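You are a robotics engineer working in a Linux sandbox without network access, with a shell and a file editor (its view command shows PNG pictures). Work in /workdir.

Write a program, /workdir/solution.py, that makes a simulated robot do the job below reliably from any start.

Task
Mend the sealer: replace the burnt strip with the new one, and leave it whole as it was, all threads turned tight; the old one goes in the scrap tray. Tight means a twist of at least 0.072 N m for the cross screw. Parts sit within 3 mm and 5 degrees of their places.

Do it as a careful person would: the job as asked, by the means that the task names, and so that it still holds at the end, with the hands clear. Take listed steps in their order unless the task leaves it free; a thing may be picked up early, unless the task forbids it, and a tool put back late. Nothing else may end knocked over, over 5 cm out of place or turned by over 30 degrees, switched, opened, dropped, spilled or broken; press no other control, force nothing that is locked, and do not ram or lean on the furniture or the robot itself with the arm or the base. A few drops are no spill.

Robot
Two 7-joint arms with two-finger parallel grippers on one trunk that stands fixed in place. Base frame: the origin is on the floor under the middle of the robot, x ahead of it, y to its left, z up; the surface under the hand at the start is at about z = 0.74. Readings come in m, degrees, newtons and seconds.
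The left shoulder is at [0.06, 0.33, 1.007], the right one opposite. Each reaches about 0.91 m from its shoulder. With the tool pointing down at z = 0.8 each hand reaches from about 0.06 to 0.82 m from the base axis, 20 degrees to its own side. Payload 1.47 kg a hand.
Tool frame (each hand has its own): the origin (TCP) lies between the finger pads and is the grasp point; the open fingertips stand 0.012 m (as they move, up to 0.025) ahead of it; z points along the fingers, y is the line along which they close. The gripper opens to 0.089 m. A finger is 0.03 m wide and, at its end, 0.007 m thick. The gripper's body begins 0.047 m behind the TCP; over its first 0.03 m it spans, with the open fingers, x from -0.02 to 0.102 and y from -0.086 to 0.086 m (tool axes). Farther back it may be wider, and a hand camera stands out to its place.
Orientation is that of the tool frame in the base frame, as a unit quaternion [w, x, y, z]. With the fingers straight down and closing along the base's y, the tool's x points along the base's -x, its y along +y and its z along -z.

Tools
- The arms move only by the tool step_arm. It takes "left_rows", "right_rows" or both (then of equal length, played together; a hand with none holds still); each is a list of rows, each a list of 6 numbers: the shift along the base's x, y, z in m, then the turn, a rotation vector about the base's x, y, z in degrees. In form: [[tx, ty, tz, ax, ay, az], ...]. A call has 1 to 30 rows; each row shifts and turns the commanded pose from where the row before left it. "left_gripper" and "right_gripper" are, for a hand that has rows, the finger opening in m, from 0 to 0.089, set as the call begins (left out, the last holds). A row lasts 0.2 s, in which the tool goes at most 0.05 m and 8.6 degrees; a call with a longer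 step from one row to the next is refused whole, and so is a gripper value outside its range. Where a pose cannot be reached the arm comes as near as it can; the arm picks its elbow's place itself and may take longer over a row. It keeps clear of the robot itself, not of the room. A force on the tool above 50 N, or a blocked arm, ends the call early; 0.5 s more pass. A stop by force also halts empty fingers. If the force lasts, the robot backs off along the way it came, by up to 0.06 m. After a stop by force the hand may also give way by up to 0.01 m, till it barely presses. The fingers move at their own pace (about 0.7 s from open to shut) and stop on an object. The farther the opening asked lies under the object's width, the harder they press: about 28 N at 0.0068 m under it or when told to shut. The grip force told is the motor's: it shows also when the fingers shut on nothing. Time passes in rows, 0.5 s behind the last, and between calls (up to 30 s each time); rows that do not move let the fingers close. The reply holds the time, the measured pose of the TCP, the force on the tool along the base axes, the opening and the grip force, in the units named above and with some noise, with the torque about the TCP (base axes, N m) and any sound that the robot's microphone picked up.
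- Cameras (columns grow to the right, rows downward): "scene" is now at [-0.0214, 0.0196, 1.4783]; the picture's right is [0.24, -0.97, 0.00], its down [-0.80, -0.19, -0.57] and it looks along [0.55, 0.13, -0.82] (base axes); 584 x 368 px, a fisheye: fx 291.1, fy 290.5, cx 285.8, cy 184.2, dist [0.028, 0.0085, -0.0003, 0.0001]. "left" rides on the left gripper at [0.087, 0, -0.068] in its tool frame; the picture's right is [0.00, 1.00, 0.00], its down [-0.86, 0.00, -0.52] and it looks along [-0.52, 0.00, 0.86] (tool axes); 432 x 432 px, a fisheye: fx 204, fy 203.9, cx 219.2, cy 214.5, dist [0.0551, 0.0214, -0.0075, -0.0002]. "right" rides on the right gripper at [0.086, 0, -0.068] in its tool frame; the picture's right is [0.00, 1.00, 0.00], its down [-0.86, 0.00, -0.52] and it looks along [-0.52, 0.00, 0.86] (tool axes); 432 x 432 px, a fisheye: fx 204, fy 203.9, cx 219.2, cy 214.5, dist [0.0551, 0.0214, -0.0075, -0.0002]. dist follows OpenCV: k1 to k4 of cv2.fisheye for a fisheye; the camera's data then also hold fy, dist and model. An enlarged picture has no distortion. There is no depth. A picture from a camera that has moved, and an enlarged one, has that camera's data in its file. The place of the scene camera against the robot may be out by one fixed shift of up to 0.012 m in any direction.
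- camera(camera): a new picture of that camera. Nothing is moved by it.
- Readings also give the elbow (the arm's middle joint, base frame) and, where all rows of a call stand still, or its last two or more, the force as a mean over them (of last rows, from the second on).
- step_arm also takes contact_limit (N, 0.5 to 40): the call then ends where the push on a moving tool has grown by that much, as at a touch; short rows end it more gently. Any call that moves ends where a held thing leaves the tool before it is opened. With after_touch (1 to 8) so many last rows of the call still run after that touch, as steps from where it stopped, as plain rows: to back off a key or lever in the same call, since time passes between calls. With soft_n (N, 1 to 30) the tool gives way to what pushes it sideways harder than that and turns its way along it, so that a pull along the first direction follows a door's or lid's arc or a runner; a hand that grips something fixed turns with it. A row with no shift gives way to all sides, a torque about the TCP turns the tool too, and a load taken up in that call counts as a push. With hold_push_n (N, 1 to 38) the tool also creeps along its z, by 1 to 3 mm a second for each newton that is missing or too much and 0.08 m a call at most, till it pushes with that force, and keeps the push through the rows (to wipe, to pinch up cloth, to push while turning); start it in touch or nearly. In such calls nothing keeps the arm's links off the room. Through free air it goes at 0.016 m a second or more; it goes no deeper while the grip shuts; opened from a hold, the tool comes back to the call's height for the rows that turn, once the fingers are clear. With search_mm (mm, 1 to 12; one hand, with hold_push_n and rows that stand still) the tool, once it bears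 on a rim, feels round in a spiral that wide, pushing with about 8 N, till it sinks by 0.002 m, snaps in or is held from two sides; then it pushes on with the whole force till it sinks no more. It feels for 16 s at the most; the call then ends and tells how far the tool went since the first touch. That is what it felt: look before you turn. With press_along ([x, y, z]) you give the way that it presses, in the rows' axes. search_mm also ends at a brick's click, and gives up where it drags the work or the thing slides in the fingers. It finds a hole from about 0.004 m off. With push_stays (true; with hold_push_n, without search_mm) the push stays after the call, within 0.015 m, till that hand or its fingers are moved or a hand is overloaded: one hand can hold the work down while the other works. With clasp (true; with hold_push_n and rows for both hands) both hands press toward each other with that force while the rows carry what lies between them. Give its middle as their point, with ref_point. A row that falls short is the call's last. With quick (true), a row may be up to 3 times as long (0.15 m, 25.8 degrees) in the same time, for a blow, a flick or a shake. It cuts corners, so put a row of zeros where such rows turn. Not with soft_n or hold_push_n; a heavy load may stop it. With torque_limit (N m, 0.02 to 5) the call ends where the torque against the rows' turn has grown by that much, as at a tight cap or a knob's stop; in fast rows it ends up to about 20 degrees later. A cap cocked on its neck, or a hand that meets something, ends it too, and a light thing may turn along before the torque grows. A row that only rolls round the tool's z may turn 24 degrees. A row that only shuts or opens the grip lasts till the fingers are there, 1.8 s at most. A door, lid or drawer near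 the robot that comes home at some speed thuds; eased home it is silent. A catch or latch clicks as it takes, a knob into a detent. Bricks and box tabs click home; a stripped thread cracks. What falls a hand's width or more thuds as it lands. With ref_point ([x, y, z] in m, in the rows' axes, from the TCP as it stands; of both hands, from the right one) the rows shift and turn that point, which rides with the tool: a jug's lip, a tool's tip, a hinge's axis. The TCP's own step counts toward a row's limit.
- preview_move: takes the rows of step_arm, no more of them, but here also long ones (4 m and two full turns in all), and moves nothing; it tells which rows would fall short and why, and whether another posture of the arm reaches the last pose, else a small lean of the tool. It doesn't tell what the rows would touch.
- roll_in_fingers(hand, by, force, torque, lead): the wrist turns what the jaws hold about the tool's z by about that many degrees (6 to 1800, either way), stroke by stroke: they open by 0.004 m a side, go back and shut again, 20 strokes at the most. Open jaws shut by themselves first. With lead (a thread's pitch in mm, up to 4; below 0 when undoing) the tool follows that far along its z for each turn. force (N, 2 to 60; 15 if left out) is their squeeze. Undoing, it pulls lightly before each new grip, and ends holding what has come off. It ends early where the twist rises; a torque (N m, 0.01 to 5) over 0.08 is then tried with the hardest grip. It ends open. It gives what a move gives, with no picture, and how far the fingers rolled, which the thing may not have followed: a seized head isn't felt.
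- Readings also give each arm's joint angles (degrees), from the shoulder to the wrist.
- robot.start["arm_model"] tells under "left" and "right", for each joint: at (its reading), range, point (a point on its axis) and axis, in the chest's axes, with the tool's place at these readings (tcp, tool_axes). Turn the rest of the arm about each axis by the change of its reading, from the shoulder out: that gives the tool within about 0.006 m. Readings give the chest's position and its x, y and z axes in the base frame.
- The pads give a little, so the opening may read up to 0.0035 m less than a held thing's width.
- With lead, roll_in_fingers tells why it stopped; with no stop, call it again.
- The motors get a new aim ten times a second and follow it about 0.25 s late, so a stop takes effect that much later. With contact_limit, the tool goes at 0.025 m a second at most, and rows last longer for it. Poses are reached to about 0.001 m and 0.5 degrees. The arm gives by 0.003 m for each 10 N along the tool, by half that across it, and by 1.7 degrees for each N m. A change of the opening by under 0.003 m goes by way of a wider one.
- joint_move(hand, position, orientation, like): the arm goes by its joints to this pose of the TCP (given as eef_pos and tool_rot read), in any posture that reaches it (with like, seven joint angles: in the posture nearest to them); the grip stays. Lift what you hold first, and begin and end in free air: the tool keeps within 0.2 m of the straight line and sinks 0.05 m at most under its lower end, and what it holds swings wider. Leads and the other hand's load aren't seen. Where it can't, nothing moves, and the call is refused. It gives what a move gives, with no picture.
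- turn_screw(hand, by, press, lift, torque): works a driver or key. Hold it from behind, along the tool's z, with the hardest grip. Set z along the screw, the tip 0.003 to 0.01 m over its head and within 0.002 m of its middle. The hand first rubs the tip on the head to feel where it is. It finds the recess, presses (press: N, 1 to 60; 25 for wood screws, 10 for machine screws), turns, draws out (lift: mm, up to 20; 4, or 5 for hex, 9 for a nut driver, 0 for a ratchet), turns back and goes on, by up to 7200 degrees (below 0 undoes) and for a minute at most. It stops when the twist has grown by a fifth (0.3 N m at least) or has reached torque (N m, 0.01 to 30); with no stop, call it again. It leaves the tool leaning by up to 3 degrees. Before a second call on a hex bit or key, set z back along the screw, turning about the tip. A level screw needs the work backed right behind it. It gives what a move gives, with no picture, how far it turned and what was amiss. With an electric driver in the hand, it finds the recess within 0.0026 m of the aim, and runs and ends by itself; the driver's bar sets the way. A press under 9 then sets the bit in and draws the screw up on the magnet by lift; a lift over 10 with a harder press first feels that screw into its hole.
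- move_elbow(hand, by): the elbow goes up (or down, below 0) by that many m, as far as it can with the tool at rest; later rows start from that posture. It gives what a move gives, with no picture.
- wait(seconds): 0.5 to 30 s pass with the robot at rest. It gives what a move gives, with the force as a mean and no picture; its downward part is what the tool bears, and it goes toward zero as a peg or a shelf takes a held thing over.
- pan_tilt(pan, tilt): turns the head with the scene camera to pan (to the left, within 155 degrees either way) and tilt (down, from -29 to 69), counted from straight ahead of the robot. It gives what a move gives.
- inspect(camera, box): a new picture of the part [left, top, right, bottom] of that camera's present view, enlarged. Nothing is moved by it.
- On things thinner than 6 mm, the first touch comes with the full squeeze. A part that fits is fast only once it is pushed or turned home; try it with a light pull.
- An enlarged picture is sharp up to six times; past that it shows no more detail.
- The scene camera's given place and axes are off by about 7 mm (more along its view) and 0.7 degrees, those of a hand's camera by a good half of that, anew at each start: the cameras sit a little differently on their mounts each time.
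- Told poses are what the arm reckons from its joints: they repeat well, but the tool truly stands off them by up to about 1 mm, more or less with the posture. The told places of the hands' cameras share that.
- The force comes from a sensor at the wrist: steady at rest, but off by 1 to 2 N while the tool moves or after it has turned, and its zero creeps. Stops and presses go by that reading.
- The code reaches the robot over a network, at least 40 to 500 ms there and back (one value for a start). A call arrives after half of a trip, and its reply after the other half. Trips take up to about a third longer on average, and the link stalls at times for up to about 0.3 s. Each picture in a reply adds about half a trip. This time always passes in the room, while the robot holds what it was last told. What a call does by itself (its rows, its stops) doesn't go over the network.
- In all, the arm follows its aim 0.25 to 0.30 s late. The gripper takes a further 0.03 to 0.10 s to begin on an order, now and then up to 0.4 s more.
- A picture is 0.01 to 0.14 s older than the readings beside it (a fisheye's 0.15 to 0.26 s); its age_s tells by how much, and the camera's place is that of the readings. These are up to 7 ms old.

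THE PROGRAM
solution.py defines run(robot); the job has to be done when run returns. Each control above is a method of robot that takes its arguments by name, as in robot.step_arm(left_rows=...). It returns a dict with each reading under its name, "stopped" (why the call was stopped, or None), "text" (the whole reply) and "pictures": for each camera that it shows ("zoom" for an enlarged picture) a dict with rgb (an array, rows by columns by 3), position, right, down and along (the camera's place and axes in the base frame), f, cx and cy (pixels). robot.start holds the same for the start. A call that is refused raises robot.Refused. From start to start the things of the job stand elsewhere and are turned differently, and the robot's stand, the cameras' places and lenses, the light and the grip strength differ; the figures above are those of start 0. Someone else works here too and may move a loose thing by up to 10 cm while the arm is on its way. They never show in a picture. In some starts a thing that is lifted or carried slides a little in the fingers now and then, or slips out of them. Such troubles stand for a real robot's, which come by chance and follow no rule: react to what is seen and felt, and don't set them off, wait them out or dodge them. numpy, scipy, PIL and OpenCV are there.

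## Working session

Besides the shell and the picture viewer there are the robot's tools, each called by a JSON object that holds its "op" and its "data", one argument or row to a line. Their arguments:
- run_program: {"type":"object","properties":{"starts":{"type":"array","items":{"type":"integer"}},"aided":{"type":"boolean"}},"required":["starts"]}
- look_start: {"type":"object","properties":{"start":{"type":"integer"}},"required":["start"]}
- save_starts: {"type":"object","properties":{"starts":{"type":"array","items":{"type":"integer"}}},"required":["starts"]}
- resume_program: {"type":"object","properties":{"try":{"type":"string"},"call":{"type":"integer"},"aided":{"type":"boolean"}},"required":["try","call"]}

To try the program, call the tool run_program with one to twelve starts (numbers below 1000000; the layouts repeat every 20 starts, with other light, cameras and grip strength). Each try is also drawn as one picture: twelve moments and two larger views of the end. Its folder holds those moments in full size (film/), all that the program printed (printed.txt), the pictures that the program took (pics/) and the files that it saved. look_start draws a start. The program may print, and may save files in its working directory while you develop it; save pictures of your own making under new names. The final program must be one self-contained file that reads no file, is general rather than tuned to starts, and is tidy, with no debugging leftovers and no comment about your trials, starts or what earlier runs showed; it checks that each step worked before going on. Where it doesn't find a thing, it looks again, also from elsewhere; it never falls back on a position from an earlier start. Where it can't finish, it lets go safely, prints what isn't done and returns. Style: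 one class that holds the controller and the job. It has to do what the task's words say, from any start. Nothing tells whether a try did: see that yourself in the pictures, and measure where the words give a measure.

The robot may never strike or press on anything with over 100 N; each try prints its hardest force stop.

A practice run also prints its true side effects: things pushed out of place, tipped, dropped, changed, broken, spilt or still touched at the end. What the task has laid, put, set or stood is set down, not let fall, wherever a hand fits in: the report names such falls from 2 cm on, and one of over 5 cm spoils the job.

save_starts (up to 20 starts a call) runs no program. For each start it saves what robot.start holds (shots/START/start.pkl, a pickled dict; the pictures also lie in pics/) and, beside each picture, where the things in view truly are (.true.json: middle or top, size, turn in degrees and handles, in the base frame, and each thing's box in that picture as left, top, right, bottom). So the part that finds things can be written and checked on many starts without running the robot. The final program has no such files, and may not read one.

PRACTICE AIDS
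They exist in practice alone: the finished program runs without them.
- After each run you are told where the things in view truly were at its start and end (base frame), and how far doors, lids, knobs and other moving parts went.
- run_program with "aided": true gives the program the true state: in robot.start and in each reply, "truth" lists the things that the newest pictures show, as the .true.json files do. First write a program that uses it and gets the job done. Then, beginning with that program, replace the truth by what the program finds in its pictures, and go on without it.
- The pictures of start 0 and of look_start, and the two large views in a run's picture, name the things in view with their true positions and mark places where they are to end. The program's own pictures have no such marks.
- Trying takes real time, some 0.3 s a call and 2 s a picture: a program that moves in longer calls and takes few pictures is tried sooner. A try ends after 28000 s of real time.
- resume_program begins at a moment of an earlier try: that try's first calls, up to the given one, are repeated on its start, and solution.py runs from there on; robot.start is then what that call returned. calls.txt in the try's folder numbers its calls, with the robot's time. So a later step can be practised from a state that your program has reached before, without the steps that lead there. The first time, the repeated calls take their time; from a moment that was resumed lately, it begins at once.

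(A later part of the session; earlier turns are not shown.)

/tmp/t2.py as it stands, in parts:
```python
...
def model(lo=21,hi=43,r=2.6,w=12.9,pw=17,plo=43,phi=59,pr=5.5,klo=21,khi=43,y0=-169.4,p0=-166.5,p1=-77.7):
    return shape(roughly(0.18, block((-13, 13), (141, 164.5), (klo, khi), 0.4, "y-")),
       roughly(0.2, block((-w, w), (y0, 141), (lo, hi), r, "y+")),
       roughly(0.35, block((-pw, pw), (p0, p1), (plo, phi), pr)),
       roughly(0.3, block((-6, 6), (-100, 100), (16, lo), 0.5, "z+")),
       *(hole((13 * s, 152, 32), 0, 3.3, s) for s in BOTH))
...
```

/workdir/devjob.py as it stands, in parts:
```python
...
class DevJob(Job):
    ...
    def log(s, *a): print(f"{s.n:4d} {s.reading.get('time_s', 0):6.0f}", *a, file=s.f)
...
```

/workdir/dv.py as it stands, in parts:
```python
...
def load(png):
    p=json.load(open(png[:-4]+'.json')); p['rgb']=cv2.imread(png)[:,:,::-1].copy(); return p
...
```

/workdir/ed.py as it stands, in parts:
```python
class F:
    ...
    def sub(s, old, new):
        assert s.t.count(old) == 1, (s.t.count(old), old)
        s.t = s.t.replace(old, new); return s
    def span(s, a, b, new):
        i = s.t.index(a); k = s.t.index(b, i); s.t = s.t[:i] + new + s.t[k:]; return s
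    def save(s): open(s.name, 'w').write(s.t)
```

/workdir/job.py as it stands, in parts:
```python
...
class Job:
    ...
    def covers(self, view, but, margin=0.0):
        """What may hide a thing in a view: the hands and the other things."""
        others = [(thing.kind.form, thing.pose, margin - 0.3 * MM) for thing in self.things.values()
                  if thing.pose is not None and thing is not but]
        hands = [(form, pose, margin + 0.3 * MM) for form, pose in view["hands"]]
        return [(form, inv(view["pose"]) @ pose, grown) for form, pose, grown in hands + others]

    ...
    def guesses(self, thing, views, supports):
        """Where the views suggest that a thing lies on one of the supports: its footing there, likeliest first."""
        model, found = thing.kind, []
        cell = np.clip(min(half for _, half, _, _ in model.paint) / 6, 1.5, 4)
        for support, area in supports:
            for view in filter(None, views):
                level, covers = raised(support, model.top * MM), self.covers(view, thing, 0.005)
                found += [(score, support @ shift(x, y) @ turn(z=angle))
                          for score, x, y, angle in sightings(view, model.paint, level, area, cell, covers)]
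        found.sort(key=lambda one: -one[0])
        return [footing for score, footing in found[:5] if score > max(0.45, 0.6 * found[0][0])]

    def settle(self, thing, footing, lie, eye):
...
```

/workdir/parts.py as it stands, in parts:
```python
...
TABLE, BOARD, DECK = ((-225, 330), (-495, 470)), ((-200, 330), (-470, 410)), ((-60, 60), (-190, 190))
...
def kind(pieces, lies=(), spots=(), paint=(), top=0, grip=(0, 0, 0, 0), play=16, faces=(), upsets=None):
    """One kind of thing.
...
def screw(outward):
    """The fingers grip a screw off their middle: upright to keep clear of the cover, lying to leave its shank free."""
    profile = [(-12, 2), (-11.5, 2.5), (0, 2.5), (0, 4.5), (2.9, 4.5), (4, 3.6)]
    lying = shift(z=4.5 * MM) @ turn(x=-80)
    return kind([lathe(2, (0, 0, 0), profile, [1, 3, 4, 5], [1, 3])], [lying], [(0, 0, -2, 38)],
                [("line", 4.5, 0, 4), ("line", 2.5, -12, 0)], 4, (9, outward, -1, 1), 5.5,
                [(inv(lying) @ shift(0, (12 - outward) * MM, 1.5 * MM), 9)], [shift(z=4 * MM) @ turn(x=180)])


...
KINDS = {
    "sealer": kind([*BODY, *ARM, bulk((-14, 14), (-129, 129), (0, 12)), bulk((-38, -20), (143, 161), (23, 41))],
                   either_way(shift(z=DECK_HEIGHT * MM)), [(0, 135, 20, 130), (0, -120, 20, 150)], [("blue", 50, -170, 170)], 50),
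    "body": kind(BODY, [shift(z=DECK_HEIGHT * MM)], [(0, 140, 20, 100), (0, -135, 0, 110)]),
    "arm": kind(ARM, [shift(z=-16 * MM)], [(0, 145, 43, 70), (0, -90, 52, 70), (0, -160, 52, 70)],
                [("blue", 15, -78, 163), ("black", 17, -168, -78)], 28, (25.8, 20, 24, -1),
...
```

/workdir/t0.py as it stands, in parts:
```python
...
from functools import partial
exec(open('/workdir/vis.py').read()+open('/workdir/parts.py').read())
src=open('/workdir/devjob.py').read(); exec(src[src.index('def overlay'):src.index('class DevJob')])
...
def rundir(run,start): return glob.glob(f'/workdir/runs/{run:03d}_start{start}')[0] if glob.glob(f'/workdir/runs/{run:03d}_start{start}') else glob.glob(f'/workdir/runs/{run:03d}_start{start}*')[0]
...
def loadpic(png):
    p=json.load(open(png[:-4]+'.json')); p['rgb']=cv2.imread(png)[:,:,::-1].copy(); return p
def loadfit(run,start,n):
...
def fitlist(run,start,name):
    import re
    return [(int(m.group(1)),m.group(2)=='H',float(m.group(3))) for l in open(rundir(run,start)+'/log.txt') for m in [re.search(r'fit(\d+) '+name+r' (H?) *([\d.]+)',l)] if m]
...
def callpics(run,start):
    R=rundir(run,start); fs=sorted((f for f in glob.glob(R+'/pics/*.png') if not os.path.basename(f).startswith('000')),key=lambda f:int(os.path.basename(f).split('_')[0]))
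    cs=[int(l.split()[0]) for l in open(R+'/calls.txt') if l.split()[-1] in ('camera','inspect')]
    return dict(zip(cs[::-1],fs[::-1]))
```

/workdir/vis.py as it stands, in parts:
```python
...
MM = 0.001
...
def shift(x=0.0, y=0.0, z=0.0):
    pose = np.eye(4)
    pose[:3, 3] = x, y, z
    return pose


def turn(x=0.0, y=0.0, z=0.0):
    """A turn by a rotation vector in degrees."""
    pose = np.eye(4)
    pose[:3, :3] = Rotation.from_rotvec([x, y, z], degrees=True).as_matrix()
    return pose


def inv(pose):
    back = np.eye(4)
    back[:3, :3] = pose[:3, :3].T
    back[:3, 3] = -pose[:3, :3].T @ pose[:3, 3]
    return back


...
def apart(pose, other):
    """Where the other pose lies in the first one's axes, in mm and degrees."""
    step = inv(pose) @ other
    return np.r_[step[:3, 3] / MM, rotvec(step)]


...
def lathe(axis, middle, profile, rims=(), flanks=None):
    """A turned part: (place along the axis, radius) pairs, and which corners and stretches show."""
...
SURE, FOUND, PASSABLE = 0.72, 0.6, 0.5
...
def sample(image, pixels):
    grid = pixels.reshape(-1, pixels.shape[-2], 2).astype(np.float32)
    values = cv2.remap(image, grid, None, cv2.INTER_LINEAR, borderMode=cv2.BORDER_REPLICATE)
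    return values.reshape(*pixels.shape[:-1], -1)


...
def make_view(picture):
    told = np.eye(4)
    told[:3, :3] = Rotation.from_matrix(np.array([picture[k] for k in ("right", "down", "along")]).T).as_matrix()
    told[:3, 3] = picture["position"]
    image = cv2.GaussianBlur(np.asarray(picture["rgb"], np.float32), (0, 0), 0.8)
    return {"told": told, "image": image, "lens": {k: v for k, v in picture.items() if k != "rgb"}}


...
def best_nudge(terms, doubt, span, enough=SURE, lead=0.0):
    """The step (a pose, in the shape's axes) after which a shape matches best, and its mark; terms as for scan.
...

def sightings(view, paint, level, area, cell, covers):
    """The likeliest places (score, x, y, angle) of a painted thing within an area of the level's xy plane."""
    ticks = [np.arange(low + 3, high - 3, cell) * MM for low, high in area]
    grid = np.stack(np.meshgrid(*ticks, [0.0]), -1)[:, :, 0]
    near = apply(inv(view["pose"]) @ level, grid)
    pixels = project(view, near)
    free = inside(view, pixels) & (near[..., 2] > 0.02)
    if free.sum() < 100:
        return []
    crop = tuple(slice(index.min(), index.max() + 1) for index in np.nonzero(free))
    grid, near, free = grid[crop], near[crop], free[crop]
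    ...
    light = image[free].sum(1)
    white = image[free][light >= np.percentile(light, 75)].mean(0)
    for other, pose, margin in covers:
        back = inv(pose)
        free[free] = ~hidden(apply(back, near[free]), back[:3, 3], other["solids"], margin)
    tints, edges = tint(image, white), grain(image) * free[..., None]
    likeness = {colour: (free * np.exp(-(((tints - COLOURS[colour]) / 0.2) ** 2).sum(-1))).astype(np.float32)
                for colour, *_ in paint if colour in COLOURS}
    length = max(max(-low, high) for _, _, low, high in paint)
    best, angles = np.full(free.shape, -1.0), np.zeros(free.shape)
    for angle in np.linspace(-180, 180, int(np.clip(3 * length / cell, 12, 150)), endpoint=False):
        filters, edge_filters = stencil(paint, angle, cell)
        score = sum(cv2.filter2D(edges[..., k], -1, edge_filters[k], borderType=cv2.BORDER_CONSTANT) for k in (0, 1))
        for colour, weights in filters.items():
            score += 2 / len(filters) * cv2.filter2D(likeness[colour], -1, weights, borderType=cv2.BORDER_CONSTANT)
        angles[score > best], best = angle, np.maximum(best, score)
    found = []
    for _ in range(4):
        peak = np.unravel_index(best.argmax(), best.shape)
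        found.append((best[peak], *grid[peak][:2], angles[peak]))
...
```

```bash
cd /workdir && cp job.py job_v6.py && cp vis.py vis_v6.py && cp parts.py parts_v6.py && cat ed.py && python3 - <<'EOF'
from ed import F
F('vis.py').sub('''def sightings(view, paint, level, area, cell, covers):
    """The likeliest places (score, x, y, angle) of a painted thing within an area of the level's xy plane."""
''','''def specks(image, free, cell):
    """How much each place looks like a speck of a screw's size that stands out from all that is round it."""
    ground = cv2.medianBlur(np.clip(image, 0, 255).astype(np.uint8), 2 * int(14 / cell) + 1).astype(np.float32)
    unlike = np.minimum(np.linalg.norm(image - ground, axis=2) / (0.4 * ground.mean(2) + 12), 1) * free
    unlike = cv2.GaussianBlur(unlike.astype(np.float32), (0, 0), 3 / cell)
    ring = cv2.circle(np.zeros((2 * int(15 / cell) + 1,) * 2, np.uint8), (int(15 / cell),) * 2, int(15 / cell), 1)
    return 2 * unlike - cv2.dilate(unlike, ring)


def sightings(view, paint, level, area, cell, covers):
    """The likeliest places (score, x, y, angle) of a painted thing, or else a speck, in an area of the level's plane."""
''').sub('''    length = max(max(-low, high) for _, _, low, high in paint)
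    best, angles = np.full(free.shape, -1.0), np.zeros(free.shape)
    for angle in np.linspace(-180, 180, int(np.clip(3 * length / cell, 12, 150)), endpoint=False):
''','''    length = max((max(-low, high) for _, _, low, high in paint), default=0)
    best, angles = np.full(free.shape, -1.0) if paint else specks(image, free, cell), np.zeros(free.shape)
    for angle in np.linspace(-180, 180, int(np.clip(3 * length / cell, 12, 150)) * bool(paint), endpoint=False):
''').save()
F('parts.py').sub('''    lying = shift(z=4.5 * MM) @ turn(x=-80)
    return kind([lathe(2, (0, 0, 0), profile, [1, 3, 4, 5], [1, 3])], [lying], [(0, 0, -2, 38)],
                [("line", 4.5, 0, 4), ("line", 2.5, -12, 0)], 4, (9, outward, -1, 1), 5.5,
                [(inv(lying) @ shift(0, (12 - outward) * MM, 1.5 * MM), 9)], [shift(z=4 * MM) @ turn(x=180)])
''','''    lying = shift(0, 3 * MM, 4.5 * MM) @ turn(x=-79)
    return kind([lathe(2, (0, 0, 0), profile, [1, 3, 4, 5], [1, 3])],
                [turn(z=angle) @ lying for angle in range(0, 360, 24)], [(0, 0, -2, 38)], (), 4, (9, outward, -1, 1), 5.5,
                [(inv(lying) @ shift(0, (15 - outward) * MM, 1.5 * MM), 9)],
                [shift(z=4 * MM) @ turn(x=180), shift(z=12 * MM)])
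''').save()
F('job.py').sub('''        cell = np.clip(min(half for _, half, _, _ in model.paint) / 6, 1.5, 4)
''','''        cell = np.clip(min((half for _, half, _, _ in model.paint), default=0) / 6, 1.5, 4)
''').sub('''self.covers(view, thing, 0.005)''','''self.covers(view, thing, min(0.6 * model.top, 5) * MM)''').save()
EOF
cat > /tmp/a.py <<'EOF'
import sys; sys.path.insert(0,'/workdir')
from t0 import *
import json
# every 4-view search: rank of the true place
def views_after(s,t0,n=3):
    R=rundir(36,s); P=callpics(36,s); L=[l.split() for l in open(R+'/calls.txt')]
    return [(int(l[0]),P[int(l[0])]) for l in L if float(l[1])>t0 and l[-1]=='inspect']
for s,t0,fit in ((162,1247,103),(168,1802,161),(169,1701,166),(161,1400,None)):
    R=rundir(36,s)
    if fit is None: fit=[n for n,h,m in fitlist(36,s,'right screw')][-40]
    d=pickle.load(open(f'{R}/fits/{fit}.pkl','rb')); B=d['things']['body']; d0=loadfit(36,s,fit)
    nv=0
    for k,f in views_after(s,t0):
        p=loadpic(f); v=make_view(p)
        if 'scene' in json.dumps({a:b for a,b in p.items() if a!='rgb'}) or p['position'][2]>1.3 or p['f']>900: continue
        v['pose']=v['told']@inv(d0['views'][0]['told'])@d0['views'][0]['pose']
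        cov=[(KINDS[n].form,inv(v['pose'])@q,.0021) for n,q in d['things'].items()]
        out=[]
        for z,area in ((-58,BOARD),(4,DECK)):
            out+=[(round(float(a),2),round(x*1000),round(y*1000),z) for a,x,y,_ in sightings(v,(),B@shift(z=z*MM),area,1.5,cov) if a>.3]
        print(s,k,round(p['f']),sorted(out,reverse=True)); nv+=1
        if nv>=12: break
EOF
python3 /tmp/a.py
```

```text
class F:
    def __init__(s, name): s.name = name; s.t = open(name).read()
    def sub(s, old, new):
        assert s.t.count(old) == 1, (s.t.count(old), old)
        s.t = s.t.replace(old, new); return s
    def span(s, a, b, new):
        i = s.t.index(a); k = s.t.index(b, i); s.t = s.t[:i] + new + s.t[k:]; return s
    def save(s): open(s.name, 'w').write(s.t)
162 595 697 [(1.56, -46, -236, -58), (1.21, -191, -390, -58), (1.06, -76, -264, -58), (1.02, -76, -310, -58)]
162 596 479 [(1.54, -46, -236, -58), (1.3, -62, -168, -58), (1.19, -33, -162, 4), (1.15, -142, -176, -58), (1.02, -39, -94, 4), (0.94, -130, -60, -58), (0.85, -38, -66, 4), (0.81, -38, -106, 4)]
162 597 699 [(1.53, -46, -236, -58), (0.83, 31, -228, -58), (0.8, 31, -335, -58), (0.76, 31, -362, -58)]
162 598 487 [(1.55, -46, -236, -58), (1.3, -62, -168, -58), (1.09, -26, -163, 4), (0.96, -27, -80, 4), (0.95, 5, -166, 4), (0.95, -39, -94, 4), (0.84, 31, -228, -58), (0.8, -62, -131, -58)]
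162 607 864 []
162 615 864 []
162 619 472 [(1.22, -126, 144, -58), (1.07, -108, 322, -58), (0.96, -146, 324, -58), (0.82, -114, 198, -58)]
162 620 692 [(1.11, -190, 397, -58), (0.91, -113, 319, -58), (0.79, -146, 320, -58), (0.75, -116, 349, -58)]
162 621 463 [(1.12, -113, 322, -58), (0.83, -113, 199, -58), (0.82, -26, 137, 4), (0.81, -59, 156, -58), (0.74, -12, 268, -58), (0.71, -45, 142, 4), (0.67, -48, 168, 4), (0.63, -34, 160, 4)]
162 622 689 [(0.94, -112, 319, -58), (0.77, -12, 270, -58), (0.75, -113, 348, -58), (0.54, -113, 289, -58)]
162 623 744 [(1.13, -24, 132, 4), (0.89, 84, 132, -58), (0.74, 48, 149, 4), (0.61, -34, 160, 4), (0.58, -34, 126, 4)]
162 625 856 [(0.51, -154, 205, -58)]
168 885 480 [(1.35, -12, -154, 4), (1.0, -27, -49, 4), (1.0, -27, -62, 4), (1.0, -27, -76, 4), (0.78, -64, -78, -58), (0.67, -65, -158, -58), (0.63, -64, -125, -58), (0.59, -64, -146, -58)]
168 886 695 [(1.11, -152, 174, -58), (1.0, -26, 30, 4), (1.0, -27, -19, 4), (1.0, -27, -31, 4), (1.0, -27, -44, 4), (0.89, -191, 190, -58), (0.66, -130, 139, -58), (0.65, -84, 152, -58)]
168 887 476 [(1.21, 32, -162, 4), (1.0, -27, -46, 4), (1.0, -27, -58, 4), (1.0, -27, -70, 4), (0.44, 152, -44, -58)]
168 888 699 [(1.11, 108, 174, -58), (1.0, -26, 80, 4), (1.0, -26, 56, 4), (1.0, -26, 42, 4), (1.0, -26, 30, 4), (0.8, 128, 170, -58), (0.78, 116, 194, -58), (0.46, -50, 169, -58)]
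168 892 478 [(1.21, -156, 211, -58), (1.14, -128, 150, -58), (0.98, -155, 328, -58), (0.96, -106, 328, -58)]
168 893 696 [(1.17, -156, 330, -58), (0.92, -106, 328, -58)]
168 894 481 [(1.35, -42, 280, -58), (0.96, -106, 328, -58), (0.84, -30, 143, 4), (0.73, -26, 168, 4), (0.72, -65, 162, -58), (0.7, 21, 173, 4), (0.69, -48, 146, 4), (0.65, -104, 210, -58)]
168 895 699 [(1.37, -42, 282, -58), (0.92, -106, 328, -58)]
168 899 478 [(0.74, -124, 20, -58), (0.69, -124, -17, -58), (0.68, -124, -29, -58), (0.68, -124, -60, -58)]
168 900 703 [(1.25, -126, 146, -58), (1.18, -156, 210, -58), (0.77, -106, 207, -58), (0.7, -125, 120, -58)]
168 901 481 [(1.0, -26, -20, 4), (1.0, -26, -48, 4), (1.0, -27, 36, 4), (1.0, -27, -32, 4), (0.81, -65, -74, -58), (0.75, -124, 126, -58), (0.66, -124, 31, -58), (0.63, -124, 74, -58)]
168 902 705 [(1.24, -42, 278, -58), (1.0, -26, 80, 4), (1.0, -26, 66, 4), (1.0, -27, 54, 4), (0.98, -30, 134, 4), (0.98, -122, 151, -58), (0.94, 37, 276, -58), (0.83, 32, 300, -58)]
169 910 734 [(1.02, -32, 134, 4), (0.97, -30, 95, 4), (0.71, -36, 106, 4), (0.65, -36, 118, 4), (0.55, -47, 170, -58)]
169 911 662 [(1.13, -149, -194, -58), (1.11, -191, -205, -58), (1.08, -39, -133, 4), (1.02, -12, -152, 4), (1.0, -26, -87, 4), (0.99, -26, -37, 4), (0.97, -64, -166, -58), (0.83, -64, -88, -58)]
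169 912 441 [(0.99, -26, -25, 4), (0.98, -26, -13, 4), (0.98, -27, 50, 4), (0.98, -27, 5, 4), (0.65, -132, 130, -58), (0.58, -132, 109, -58), (0.58, -132, 92, -58), (0.57, -86, 151, -58)]
169 913 662 [(1.27, 58, -202, -58), (1.04, -38, -133, 4), (1.0, -26, -88, 4), (1.0, -50, -175, -58), (0.99, -26, -16, 4), (0.99, -26, -67, 4), (0.87, 140, -194, -58), (0.73, 152, -214, -58)]
169 914 440 [(0.98, -27, 11, 4), (0.97, -27, 23, 4), (0.97, -27, -1, 4), (0.97, -27, -26, 4)]
169 916 749 [(1.02, -30, 134, 4), (1.0, -30, 95, 4), (0.69, -36, 114, 4), (0.43, 34, 95, 4), (0.32, -47, 172, -58)]
169 922 483 [(1.51, -100, 331, -58), (1.17, -197, 324, -58), (1.04, -95, 163, -58), (0.99, -197, 204, -58)]
169 923 701 [(1.52, -100, 331, -58), (1.21, -197, 325, -58), (1.02, -180, 402, -58), (0.91, -197, 364, -58)]
169 924 477 [(1.24, -100, 330, -58), (1.07, -95, 163, -58), (1.03, 60, 172, -58), (0.97, -106, 222, -58), (0.88, -15, 176, 4), (0.86, 34, 170, 4), (0.74, -26, 155, 4), (0.67, 28, 180, 4)]
169 925 692 [(1.53, -100, 331, -58), (0.76, -11, 289, -58), (0.58, 16, 286, -58), (0.45, 1, 286, -58)]
169 926 793 [(1.12, -26, 149, 4), (0.93, -15, 176, 4), (0.83, -56, 170, -58), (0.77, 54, 172, -58), (0.73, 26, 186, 4), (0.57, -30, 175, -58), (0.55, -33, 176, 4), (0.46, 30, 181, -58)]
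169 927 745 [(1.15, 27, 184, 4), (1.08, -26, 148, 4), (1.0, 58, 172, -58), (0.94, -15, 176, 4), (0.82, -56, 170, -58), (0.61, -30, 175, -58), (0.6, -32, 137, 4), (0.5, 28, 181, -58)]
161 679 698 [(1.35, -47, -283, -58), (1.07, -71, -274, -58), (0.78, -180, -448, -58), (0.76, -190, -438, -58)]
161 680 475 [(1.37, -47, -283, -58), (1.23, -100, -184, -58), (1.11, -29, -175, -58), (1.09, -71, -274, -58), (1.04, -33, -170, 4), (0.86, -38, -118, 4), (0.81, -36, -130, 4), (0.77, -38, -142, 4)]
161 681 695 [(1.33, -47, -283, -58), (0.95, -70, -275, -58), (0.72, -71, -320, -58), (0.69, 31, -318, -58)]
161 682 476 [(1.37, -47, -283, -58), (1.07, -70, -275, -58), (1.05, 2, -169, 4), (0.93, -27, -169, 4), (0.87, -38, -118, 4), (0.86, -10, -172, 4), (0.81, -16, -176, -58), (0.79, 30, -175, -58)]
161 687 458 [(0.95, -131, 146, -58), (0.82, -146, 187, -58), (0.8, -126, 126, -58), (0.74, -146, 316, -58)]
161 688 683 [(0.82, -146, 355, -58), (0.74, -146, 316, -58), (0.72, -146, 268, -58), (0.7, -146, 295, -58)]
161 689 456 [(1.45, -42, 271, -58), (0.76, -50, 144, 4), (0.72, -26, 168, 4), (0.66, -42, 166, 4), (0.65, 24, 172, 4), (0.64, -66, 160, -58), (0.52, -114, 320, -58), (0.49, -118, 190, -58)]
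161 690 681 [(1.57, -42, 274, -58), (0.67, -116, 351, -58), (0.54, -114, 320, -58), (0.37, -116, 295, -58)]
161 695 460 [(0.68, -126, 118, -58), (0.68, -126, 84, -58), (0.65, -126, 48, -58), (0.59, -126, 106, -58)]
161 696 678 [(1.02, -130, 145, -58), (0.77, -146, 187, -58), (0.75, -146, 250, -58), (0.73, -146, 290, -58)]
161 697 458 [(1.0, -30, 90, 4), (1.0, -32, 103, 4), (1.0, -32, 78, 4), (1.0, -33, 66, 4), (0.68, -126, 96, -58), (0.58, -126, 109, -58), (0.58, -126, 82, -58), (0.51, 132, 112, -58)]
161 698 674 [(1.27, -42, 270, -58), (1.0, -28, 82, 4), (1.0, -30, 70, 4), (1.0, -32, 54, 4), (0.99, -34, 92, 4), (0.82, 34, 277, -58), (0.68, -118, 199, -58), (0.65, 20, 295, -58)]
```

```bash
cd /workdir && python3 - <<'EOF'
from ed import F
F('vis.py').span('def specks','def sightings','''def specks(image, free, cell):
    """How much each place differs from all that is round it at a screw's length."""
    level = np.log(cv2.GaussianBlur(image, (0, 0), 2 / cell) + 20)
    steps = (np.round(13 / cell * np.array([np.sin(angle), np.cos(angle)])).astype(int) for angle in np.arange(16) * np.pi / 8)
    unlike = np.min([np.linalg.norm(level - np.roll(level, step, (0, 1)), axis=2) for step in steps], 0)
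    return 4 * np.sqrt(cv2.GaussianBlur(unlike * free, (0, 0), 2 / cell)) * free


''').save()
EOF
sed -i 's/if a>.3\]/if a>1]/; s/nv>=12/nv>=8/' /tmp/a.py; python3 /tmp/a.py
```

```text
162 595 697 [(2.68, -194, -402, -58), (2.58, -46, -236, -58), (1.88, -185, -389, -58), (1.74, -74, -264, -58)]
162 596 479 [(2.67, -46, -236, -58), (2.12, -44, -98, 4), (1.82, -48, -163, 4), (1.7, -26, -168, 4), (1.65, -40, -74, 4), (1.35, -140, -96, -58), (1.31, -68, -158, -58), (1.26, -137, -180, -58)]
162 597 699 [(2.51, -46, -236, -58), (2.09, 136, -425, -58), (1.71, 31, -224, -58), (1.27, -71, -299, -58)]
162 598 487 [(2.65, -46, -236, -58), (2.29, -44, -98, 4), (2.28, -10, -156, 4), (2.14, -50, -164, 4), (1.75, 31, -224, -58), (1.64, -40, -76, 4), (1.38, 31, -240, -58), (1.34, -68, -158, -58)]
162 607 864 []
162 615 864 []
162 619 472 [(2.44, -106, 324, -58), (1.7, -106, 204, -58), (1.64, -149, 320, -58), (1.47, -86, 132, -58)]
162 620 692 [(2.21, -112, 320, -58), (1.54, -101, 326, -58), (1.19, -148, 320, -58), (1.05, -112, 343, -58)]
168 885 480 [(2.45, -50, -164, 4), (1.87, -10, -154, 4), (1.73, -39, -92, 4), (1.72, -36, -164, 4), (1.6, -143, -176, -58), (1.5, -142, -101, -58), (1.44, -58, -168, -58), (1.39, -77, -182, -58)]
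168 886 695 [(2.8, -182, 186, -58), (2.75, -27, 11, 4), (2.65, -188, 196, -58), (2.26, -172, 169, -58), (2.09, -148, 186, -58), (1.73, -50, 131, 4), (1.61, -48, 112, 4), (1.45, -18, 103, 4)]
168 887 476 [(1.98, -40, -92, 4), (1.92, -12, -154, 4), (1.57, -18, -109, 4), (1.56, -36, -163, 4), (1.35, -48, -90, -58)]
168 888 699 [(2.75, -27, 11, 4), (2.2, 103, 187, -58), (2.13, -42, 125, 4), (2.02, 103, 174, -58), (2.01, -42, 112, 4), (1.87, 115, 168, -58), (1.81, 128, 175, -58), (1.4, -18, 103, 4)]
168 892 478 [(1.6, -156, 211, -58), (1.54, -106, 328, -58), (1.52, -155, 328, -58), (1.43, -126, 154, -58)]
168 893 696 [(1.36, -156, 330, -58), (1.26, -106, 326, -58)]
168 894 481 [(2.29, -41, 280, -58), (1.84, -30, 143, 4), (1.73, -22, 154, 4), (1.65, -57, 175, 4), (1.61, -50, 148, 4), (1.53, -106, 328, -58), (1.31, -108, 158, -58), (1.18, -106, 210, -58)]
168 895 699 [(2.24, -41, 280, -58), (1.28, -106, 326, -58), (1.07, -118, 320, -58), (1.01, -40, 292, -58)]
169 910 734 [(2.04, -40, 150, 4), (1.72, -47, 172, -58), (1.52, -30, 138, 4), (1.51, -24, 149, 4), (1.45, -3, 134, 4)]
169 911 662 [(2.72, -24, -54, 4), (2.54, -194, -220, -58), (2.33, -185, -208, -58), (2.18, -12, -152, 4), (2.13, -176, -194, -58), (1.96, -36, -150, 4), (1.78, -162, -191, -58), (1.76, -57, -120, 4)]
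169 912 441 [(1.38, -18, 106, 4), (1.17, -88, 152, -58), (1.12, -136, 139, -58), (1.03, -42, -14, 4), (1.0, -32, 134, 4)]
169 913 662 [(2.72, -24, -54, 4), (2.61, 175, -210, -58), (2.41, -40, -126, 4), (2.32, 46, -152, 4), (2.25, -12, -152, 4), (2.22, 162, -194, -58), (2.07, -50, -172, -58), (1.93, 134, -198, -58)]
169 914 440 [(1.51, -3, 134, 4), (1.4, -18, 106, 4), (1.14, 22, -26, 4), (1.09, 21, -10, 4)]
169 916 749 [(2.07, -40, 149, 4), (1.51, -32, 140, 4), (1.48, -24, 150, 4), (1.47, -47, 174, -58), (1.45, -3, 134, 4)]
169 922 483 [(2.73, -197, 325, -58), (1.97, -197, 222, -58), (1.7, -197, 207, -58), (1.65, -83, 148, -58)]
169 923 701 [(2.47, -197, 368, -58), (2.31, -197, 355, -58), (2.03, -197, 319, -58), (1.53, -101, 336, -58)]
161 679 698 [(2.31, -48, -283, -58), (2.11, -197, -444, -58), (2.03, -175, -464, -58), (1.82, -175, -450, -58)]
161 680 475 [(2.32, -48, -283, -58), (1.78, -71, -272, -58), (1.67, -42, -130, 4), (1.67, -108, -185, -58), (1.62, -30, -172, 4), (1.62, -132, -214, -58), (1.56, -40, -118, 4), (1.48, -51, -170, 4)]
161 681 695 [(2.31, -48, -283, -58), (1.86, 31, -462, -58), (1.77, -71, -272, -58), (1.24, -72, -318, -58)]
161 682 476 [(2.78, -6, -160, 4), (2.41, -48, -283, -58), (1.97, 28, -174, 4), (1.76, 9, -187, 4), (1.74, 50, -172, -58), (1.73, -71, -272, -58), (1.64, 38, -175, -58), (1.62, -51, -174, 4)]
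161 687 458 [(2.97, -144, 320, -58), (1.97, -156, 330, -58), (1.88, -144, 199, -58), (1.68, -114, 320, -58)]
161 688 683 [(2.73, -144, 320, -58), (1.41, -116, 320, -58), (1.4, -155, 330, -58), (1.32, -146, 370, -58)]
161 689 456 [(2.27, -41, 271, -58), (1.95, -22, 154, 4), (1.74, -114, 320, -58), (1.67, -57, 175, 4), (1.56, -56, 186, 4), (1.51, -50, 149, 4), (1.26, -106, 208, -58), (1.2, -118, 220, -58)]
161 690 681 [(2.5, -42, 274, -58), (1.36, -116, 320, -58), (1.31, -106, 330, -58), (1.24, -118, 343, -58)]
```

```bash
cd /workdir && python3 - <<'EOF'
from ed import F
F('vis.py').span('def specks','def sightings','''def specks(image, free, cell):
    """How much each place differs from all that is round it, a screw's length away."""
    level = np.log(cv2.GaussianBlur(image, (0, 0), 2 / cell) + 20)
    places = np.dstack(np.indices(free.shape)[::-1])
    around = (sample(level, places + turn(z=angle)[:2, 0] * 13 / cell) for angle in range(0, 360, 20))
    unlike = np.min([np.linalg.norm(level - other, axis=2) for other in around], 0)
    return np.sqrt(cv2.GaussianBlur(unlike * free, (0, 0), 2 / cell)) * free


''').save()
F('job.py').sub('''        return [footing for score, footing in found[:5] if score > max(0.45, 0.6 * found[0][0])]
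''','''        footings = [footing for score, footing in found if score > max(0.45, 0.6 * found[0][0])]
        return [footing for rank, footing in enumerate(footings)
                if all(np.abs(apart(better, footing)).max() > 4 for better in footings[:rank])][:5]
''').save()
EOF
sed -i 's/if a>1\]/if a>.45]/; s/nv>=8/nv>=4/' /tmp/a.py; cat >> /tmp/a.py <<'EOF'
        if out and max(out)[0]>.55:
            _,x,y,z=max(out); K=KINDS['left screw']; F=B@shift(x*MM,y*MM,(z-4)*MM); res=[]; t=time.time()
            for lie in K.lies+K.upsets:
                pose=F@lie; axes=((2,1,0),(0,2,1),(0,1,2))[np.abs(pose[2,:3]).argmax()]; order=np.r_[axes,np.add(axes,3)]
                by,m=best_nudge([(v,K.form,inv(v['pose'])@pose,[(a,b,-.0003) for a,b,c in cov])],np.take((4,4,.7,.25,0,3),order),np.take((15,15,0,0,0,9),order),SURE,.05); res.append((m,pose@by))
            print('   ',[round(m*100) for m,_ in res],round(time.time()-t,1)); m,p=max(res,key=lambda r:r[0]); IM.append(big(v,K.form,inv(v['pose'])@p,[],300,(0,0,-4),36))
IM+=[IM[0]*0]*(-len(IM)%6); cv2.imwrite('/tmp/o.png',np.vstack([np.hstack(IM[k:k+6]) for k in range(0,len(IM),6)]))
EOF
python3 - <<'EOF'
s=open('/tmp/a.py').read()
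s=s.replace("        if nv>=4: break\n","").replace("        p=loadpic(f); v=make_view(p)\n","        if nv>=4: break\n        p=loadpic(f); v=make_view(p)\n").replace("import json\n","import json; IM=[]\n")
open('/tmp/a.py','w').write(s)
EOF
python3 /tmp/a.py
```

```text
162 595 697 [(0.64, -46, -236, -58)]
    [51, 33, 27, 32, 32, 37, 43, 54, 64, 36, 24, 26, 37, 39, 46, 55, 51] 3.2
162 596 479 [(0.66, -46, -236, -58), (0.53, -44, -98, 4), (0.49, -33, -163, 4), (0.48, -68, -138, -58), (0.46, -33, -66, 4), (0.46, -33, -132, 4), (0.45, -132, -64, -58)]
    [49, 38, 42, 47, 31, 34, 48, 58, 70, 49, 33, 32, 39, 39, 45, 55, 46] 3.5
162 597 699 [(0.62, -46, -236, -58), (0.57, 28, -245, -58), (0.56, 28, -257, -58), (0.55, 28, -281, -58)]
    [57, 50, 34, 38, 34, 30, 28, 56, 59, 41, 21, 25, 48, 47, 42, 68, 53] 3.8
162 598 487 [(0.66, -46, -236, -58), (0.6, 30, -251, -58), (0.57, -10, -154, 4), (0.57, -44, -98, 4), (0.49, 28, -239, -58), (0.49, -68, -137, -58), (0.48, -33, -163, 4), (0.46, -33, -122, 4)]
    [53, 43, 37, 46, 36, 35, 34, 63, 63, 60, 42, 40, 35, 47, 48, 63, 35] 3.7
168 885 480 [(0.5, -12, -154, 4), (0.5, -18, -30, 4), (0.5, -18, -50, 4), (0.5, -18, -74, 4), (0.45, -131, -40, -58)]
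168 886 695 [(0.69, -27, 11, 4), (0.61, -146, 196, -58), (0.52, -146, 182, -58), (0.49, -18, -32, 4), (0.49, -18, -46, 4), (0.48, -18, -20, 4), (0.45, -172, 168, -58)]
    [37, 48, 42, 42, 42, 45, 35, 45, 56, 52, 51, 34, 42, 46, 41, 60, 62] 3.9
168 887 476 [(0.5, -12, -154, 4), (0.5, -18, -30, 4), (0.5, -18, -42, 4), (0.5, -18, -73, 4)]
168 888 699 [(0.69, -27, 11, 4), (0.66, 102, 194, -58), (0.55, 102, 182, -58), (0.49, -18, -37, 4), (0.49, -18, -54, 4), (0.48, -18, -24, 4)]
    [50, 41, 39, 46, 51, 37, 35, 45, 65, 53, 58, 36, 41, 40, 34, 57, 52] 3.6
169 910 734 []
169 911 662 [(0.68, -24, -54, 4), (0.54, -12, -152, 4), (0.51, -36, -144, 4), (0.49, -176, -192, -58), (0.46, -33, -120, 4), (0.46, -68, -125, -58)]
    [54, 50, 50, 34, 45, 34, 35, 49, 54, 36, 45, 48, 50, 46, 31, 52, 74] 3.5
169 912 441 []
169 913 662 [(0.68, -24, -54, 4), (0.6, 170, -205, -58), (0.56, 162, -194, -58), (0.55, 132, -220, -58), (0.53, -12, -152, 4), (0.51, 180, -218, -58), (0.51, -36, -145, 4), (0.45, -33, -120, 4)]
    [50, 54, 47, 43, 47, 48, 44, 41, 49, 36, 51, 59, 45, 48, 30, 44, 75] 3.3
161 679 698 [(0.57, -48, -283, -58), (0.52, -173, -467, -58)]
    [42, 41, 35, 39, 41, 36, 31, 47, 49, 62, 35, 41, 33, 38, 39, 52, 50] 3.8
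161 680 475 [(0.57, -48, -283, -58), (0.46, -66, -122, -58), (0.45, -66, -101, -58), (0.45, -71, -272, -58)]
    [47, 33, 52, 45, 45, 38, 33, 53, 61, 63, 49, 48, 33, 41, 51, 57, 52] 3.5
161 681 695 [(0.57, -48, -283, -58), (0.52, 30, -420, -58), (0.5, 30, -380, -58), (0.49, 30, -276, -58)]
    [51, 50, 35, 33, 45, 30, 30, 33, 52, 53, 40, 37, 37, 33, 41, 50, 56] 3.4
161 682 476 [(0.7, -6, -160, 4), (0.59, -48, -283, -58), (0.51, 30, -275, -58), (0.49, 30, -250, -58), (0.49, 28, -174, 4), (0.49, 28, -263, -58)]
    [29, 25, 32, 38, 31, 23, 34, 43, 31, 37, 37, 36, 37, 30, 37, 48, 35] 3.4
```

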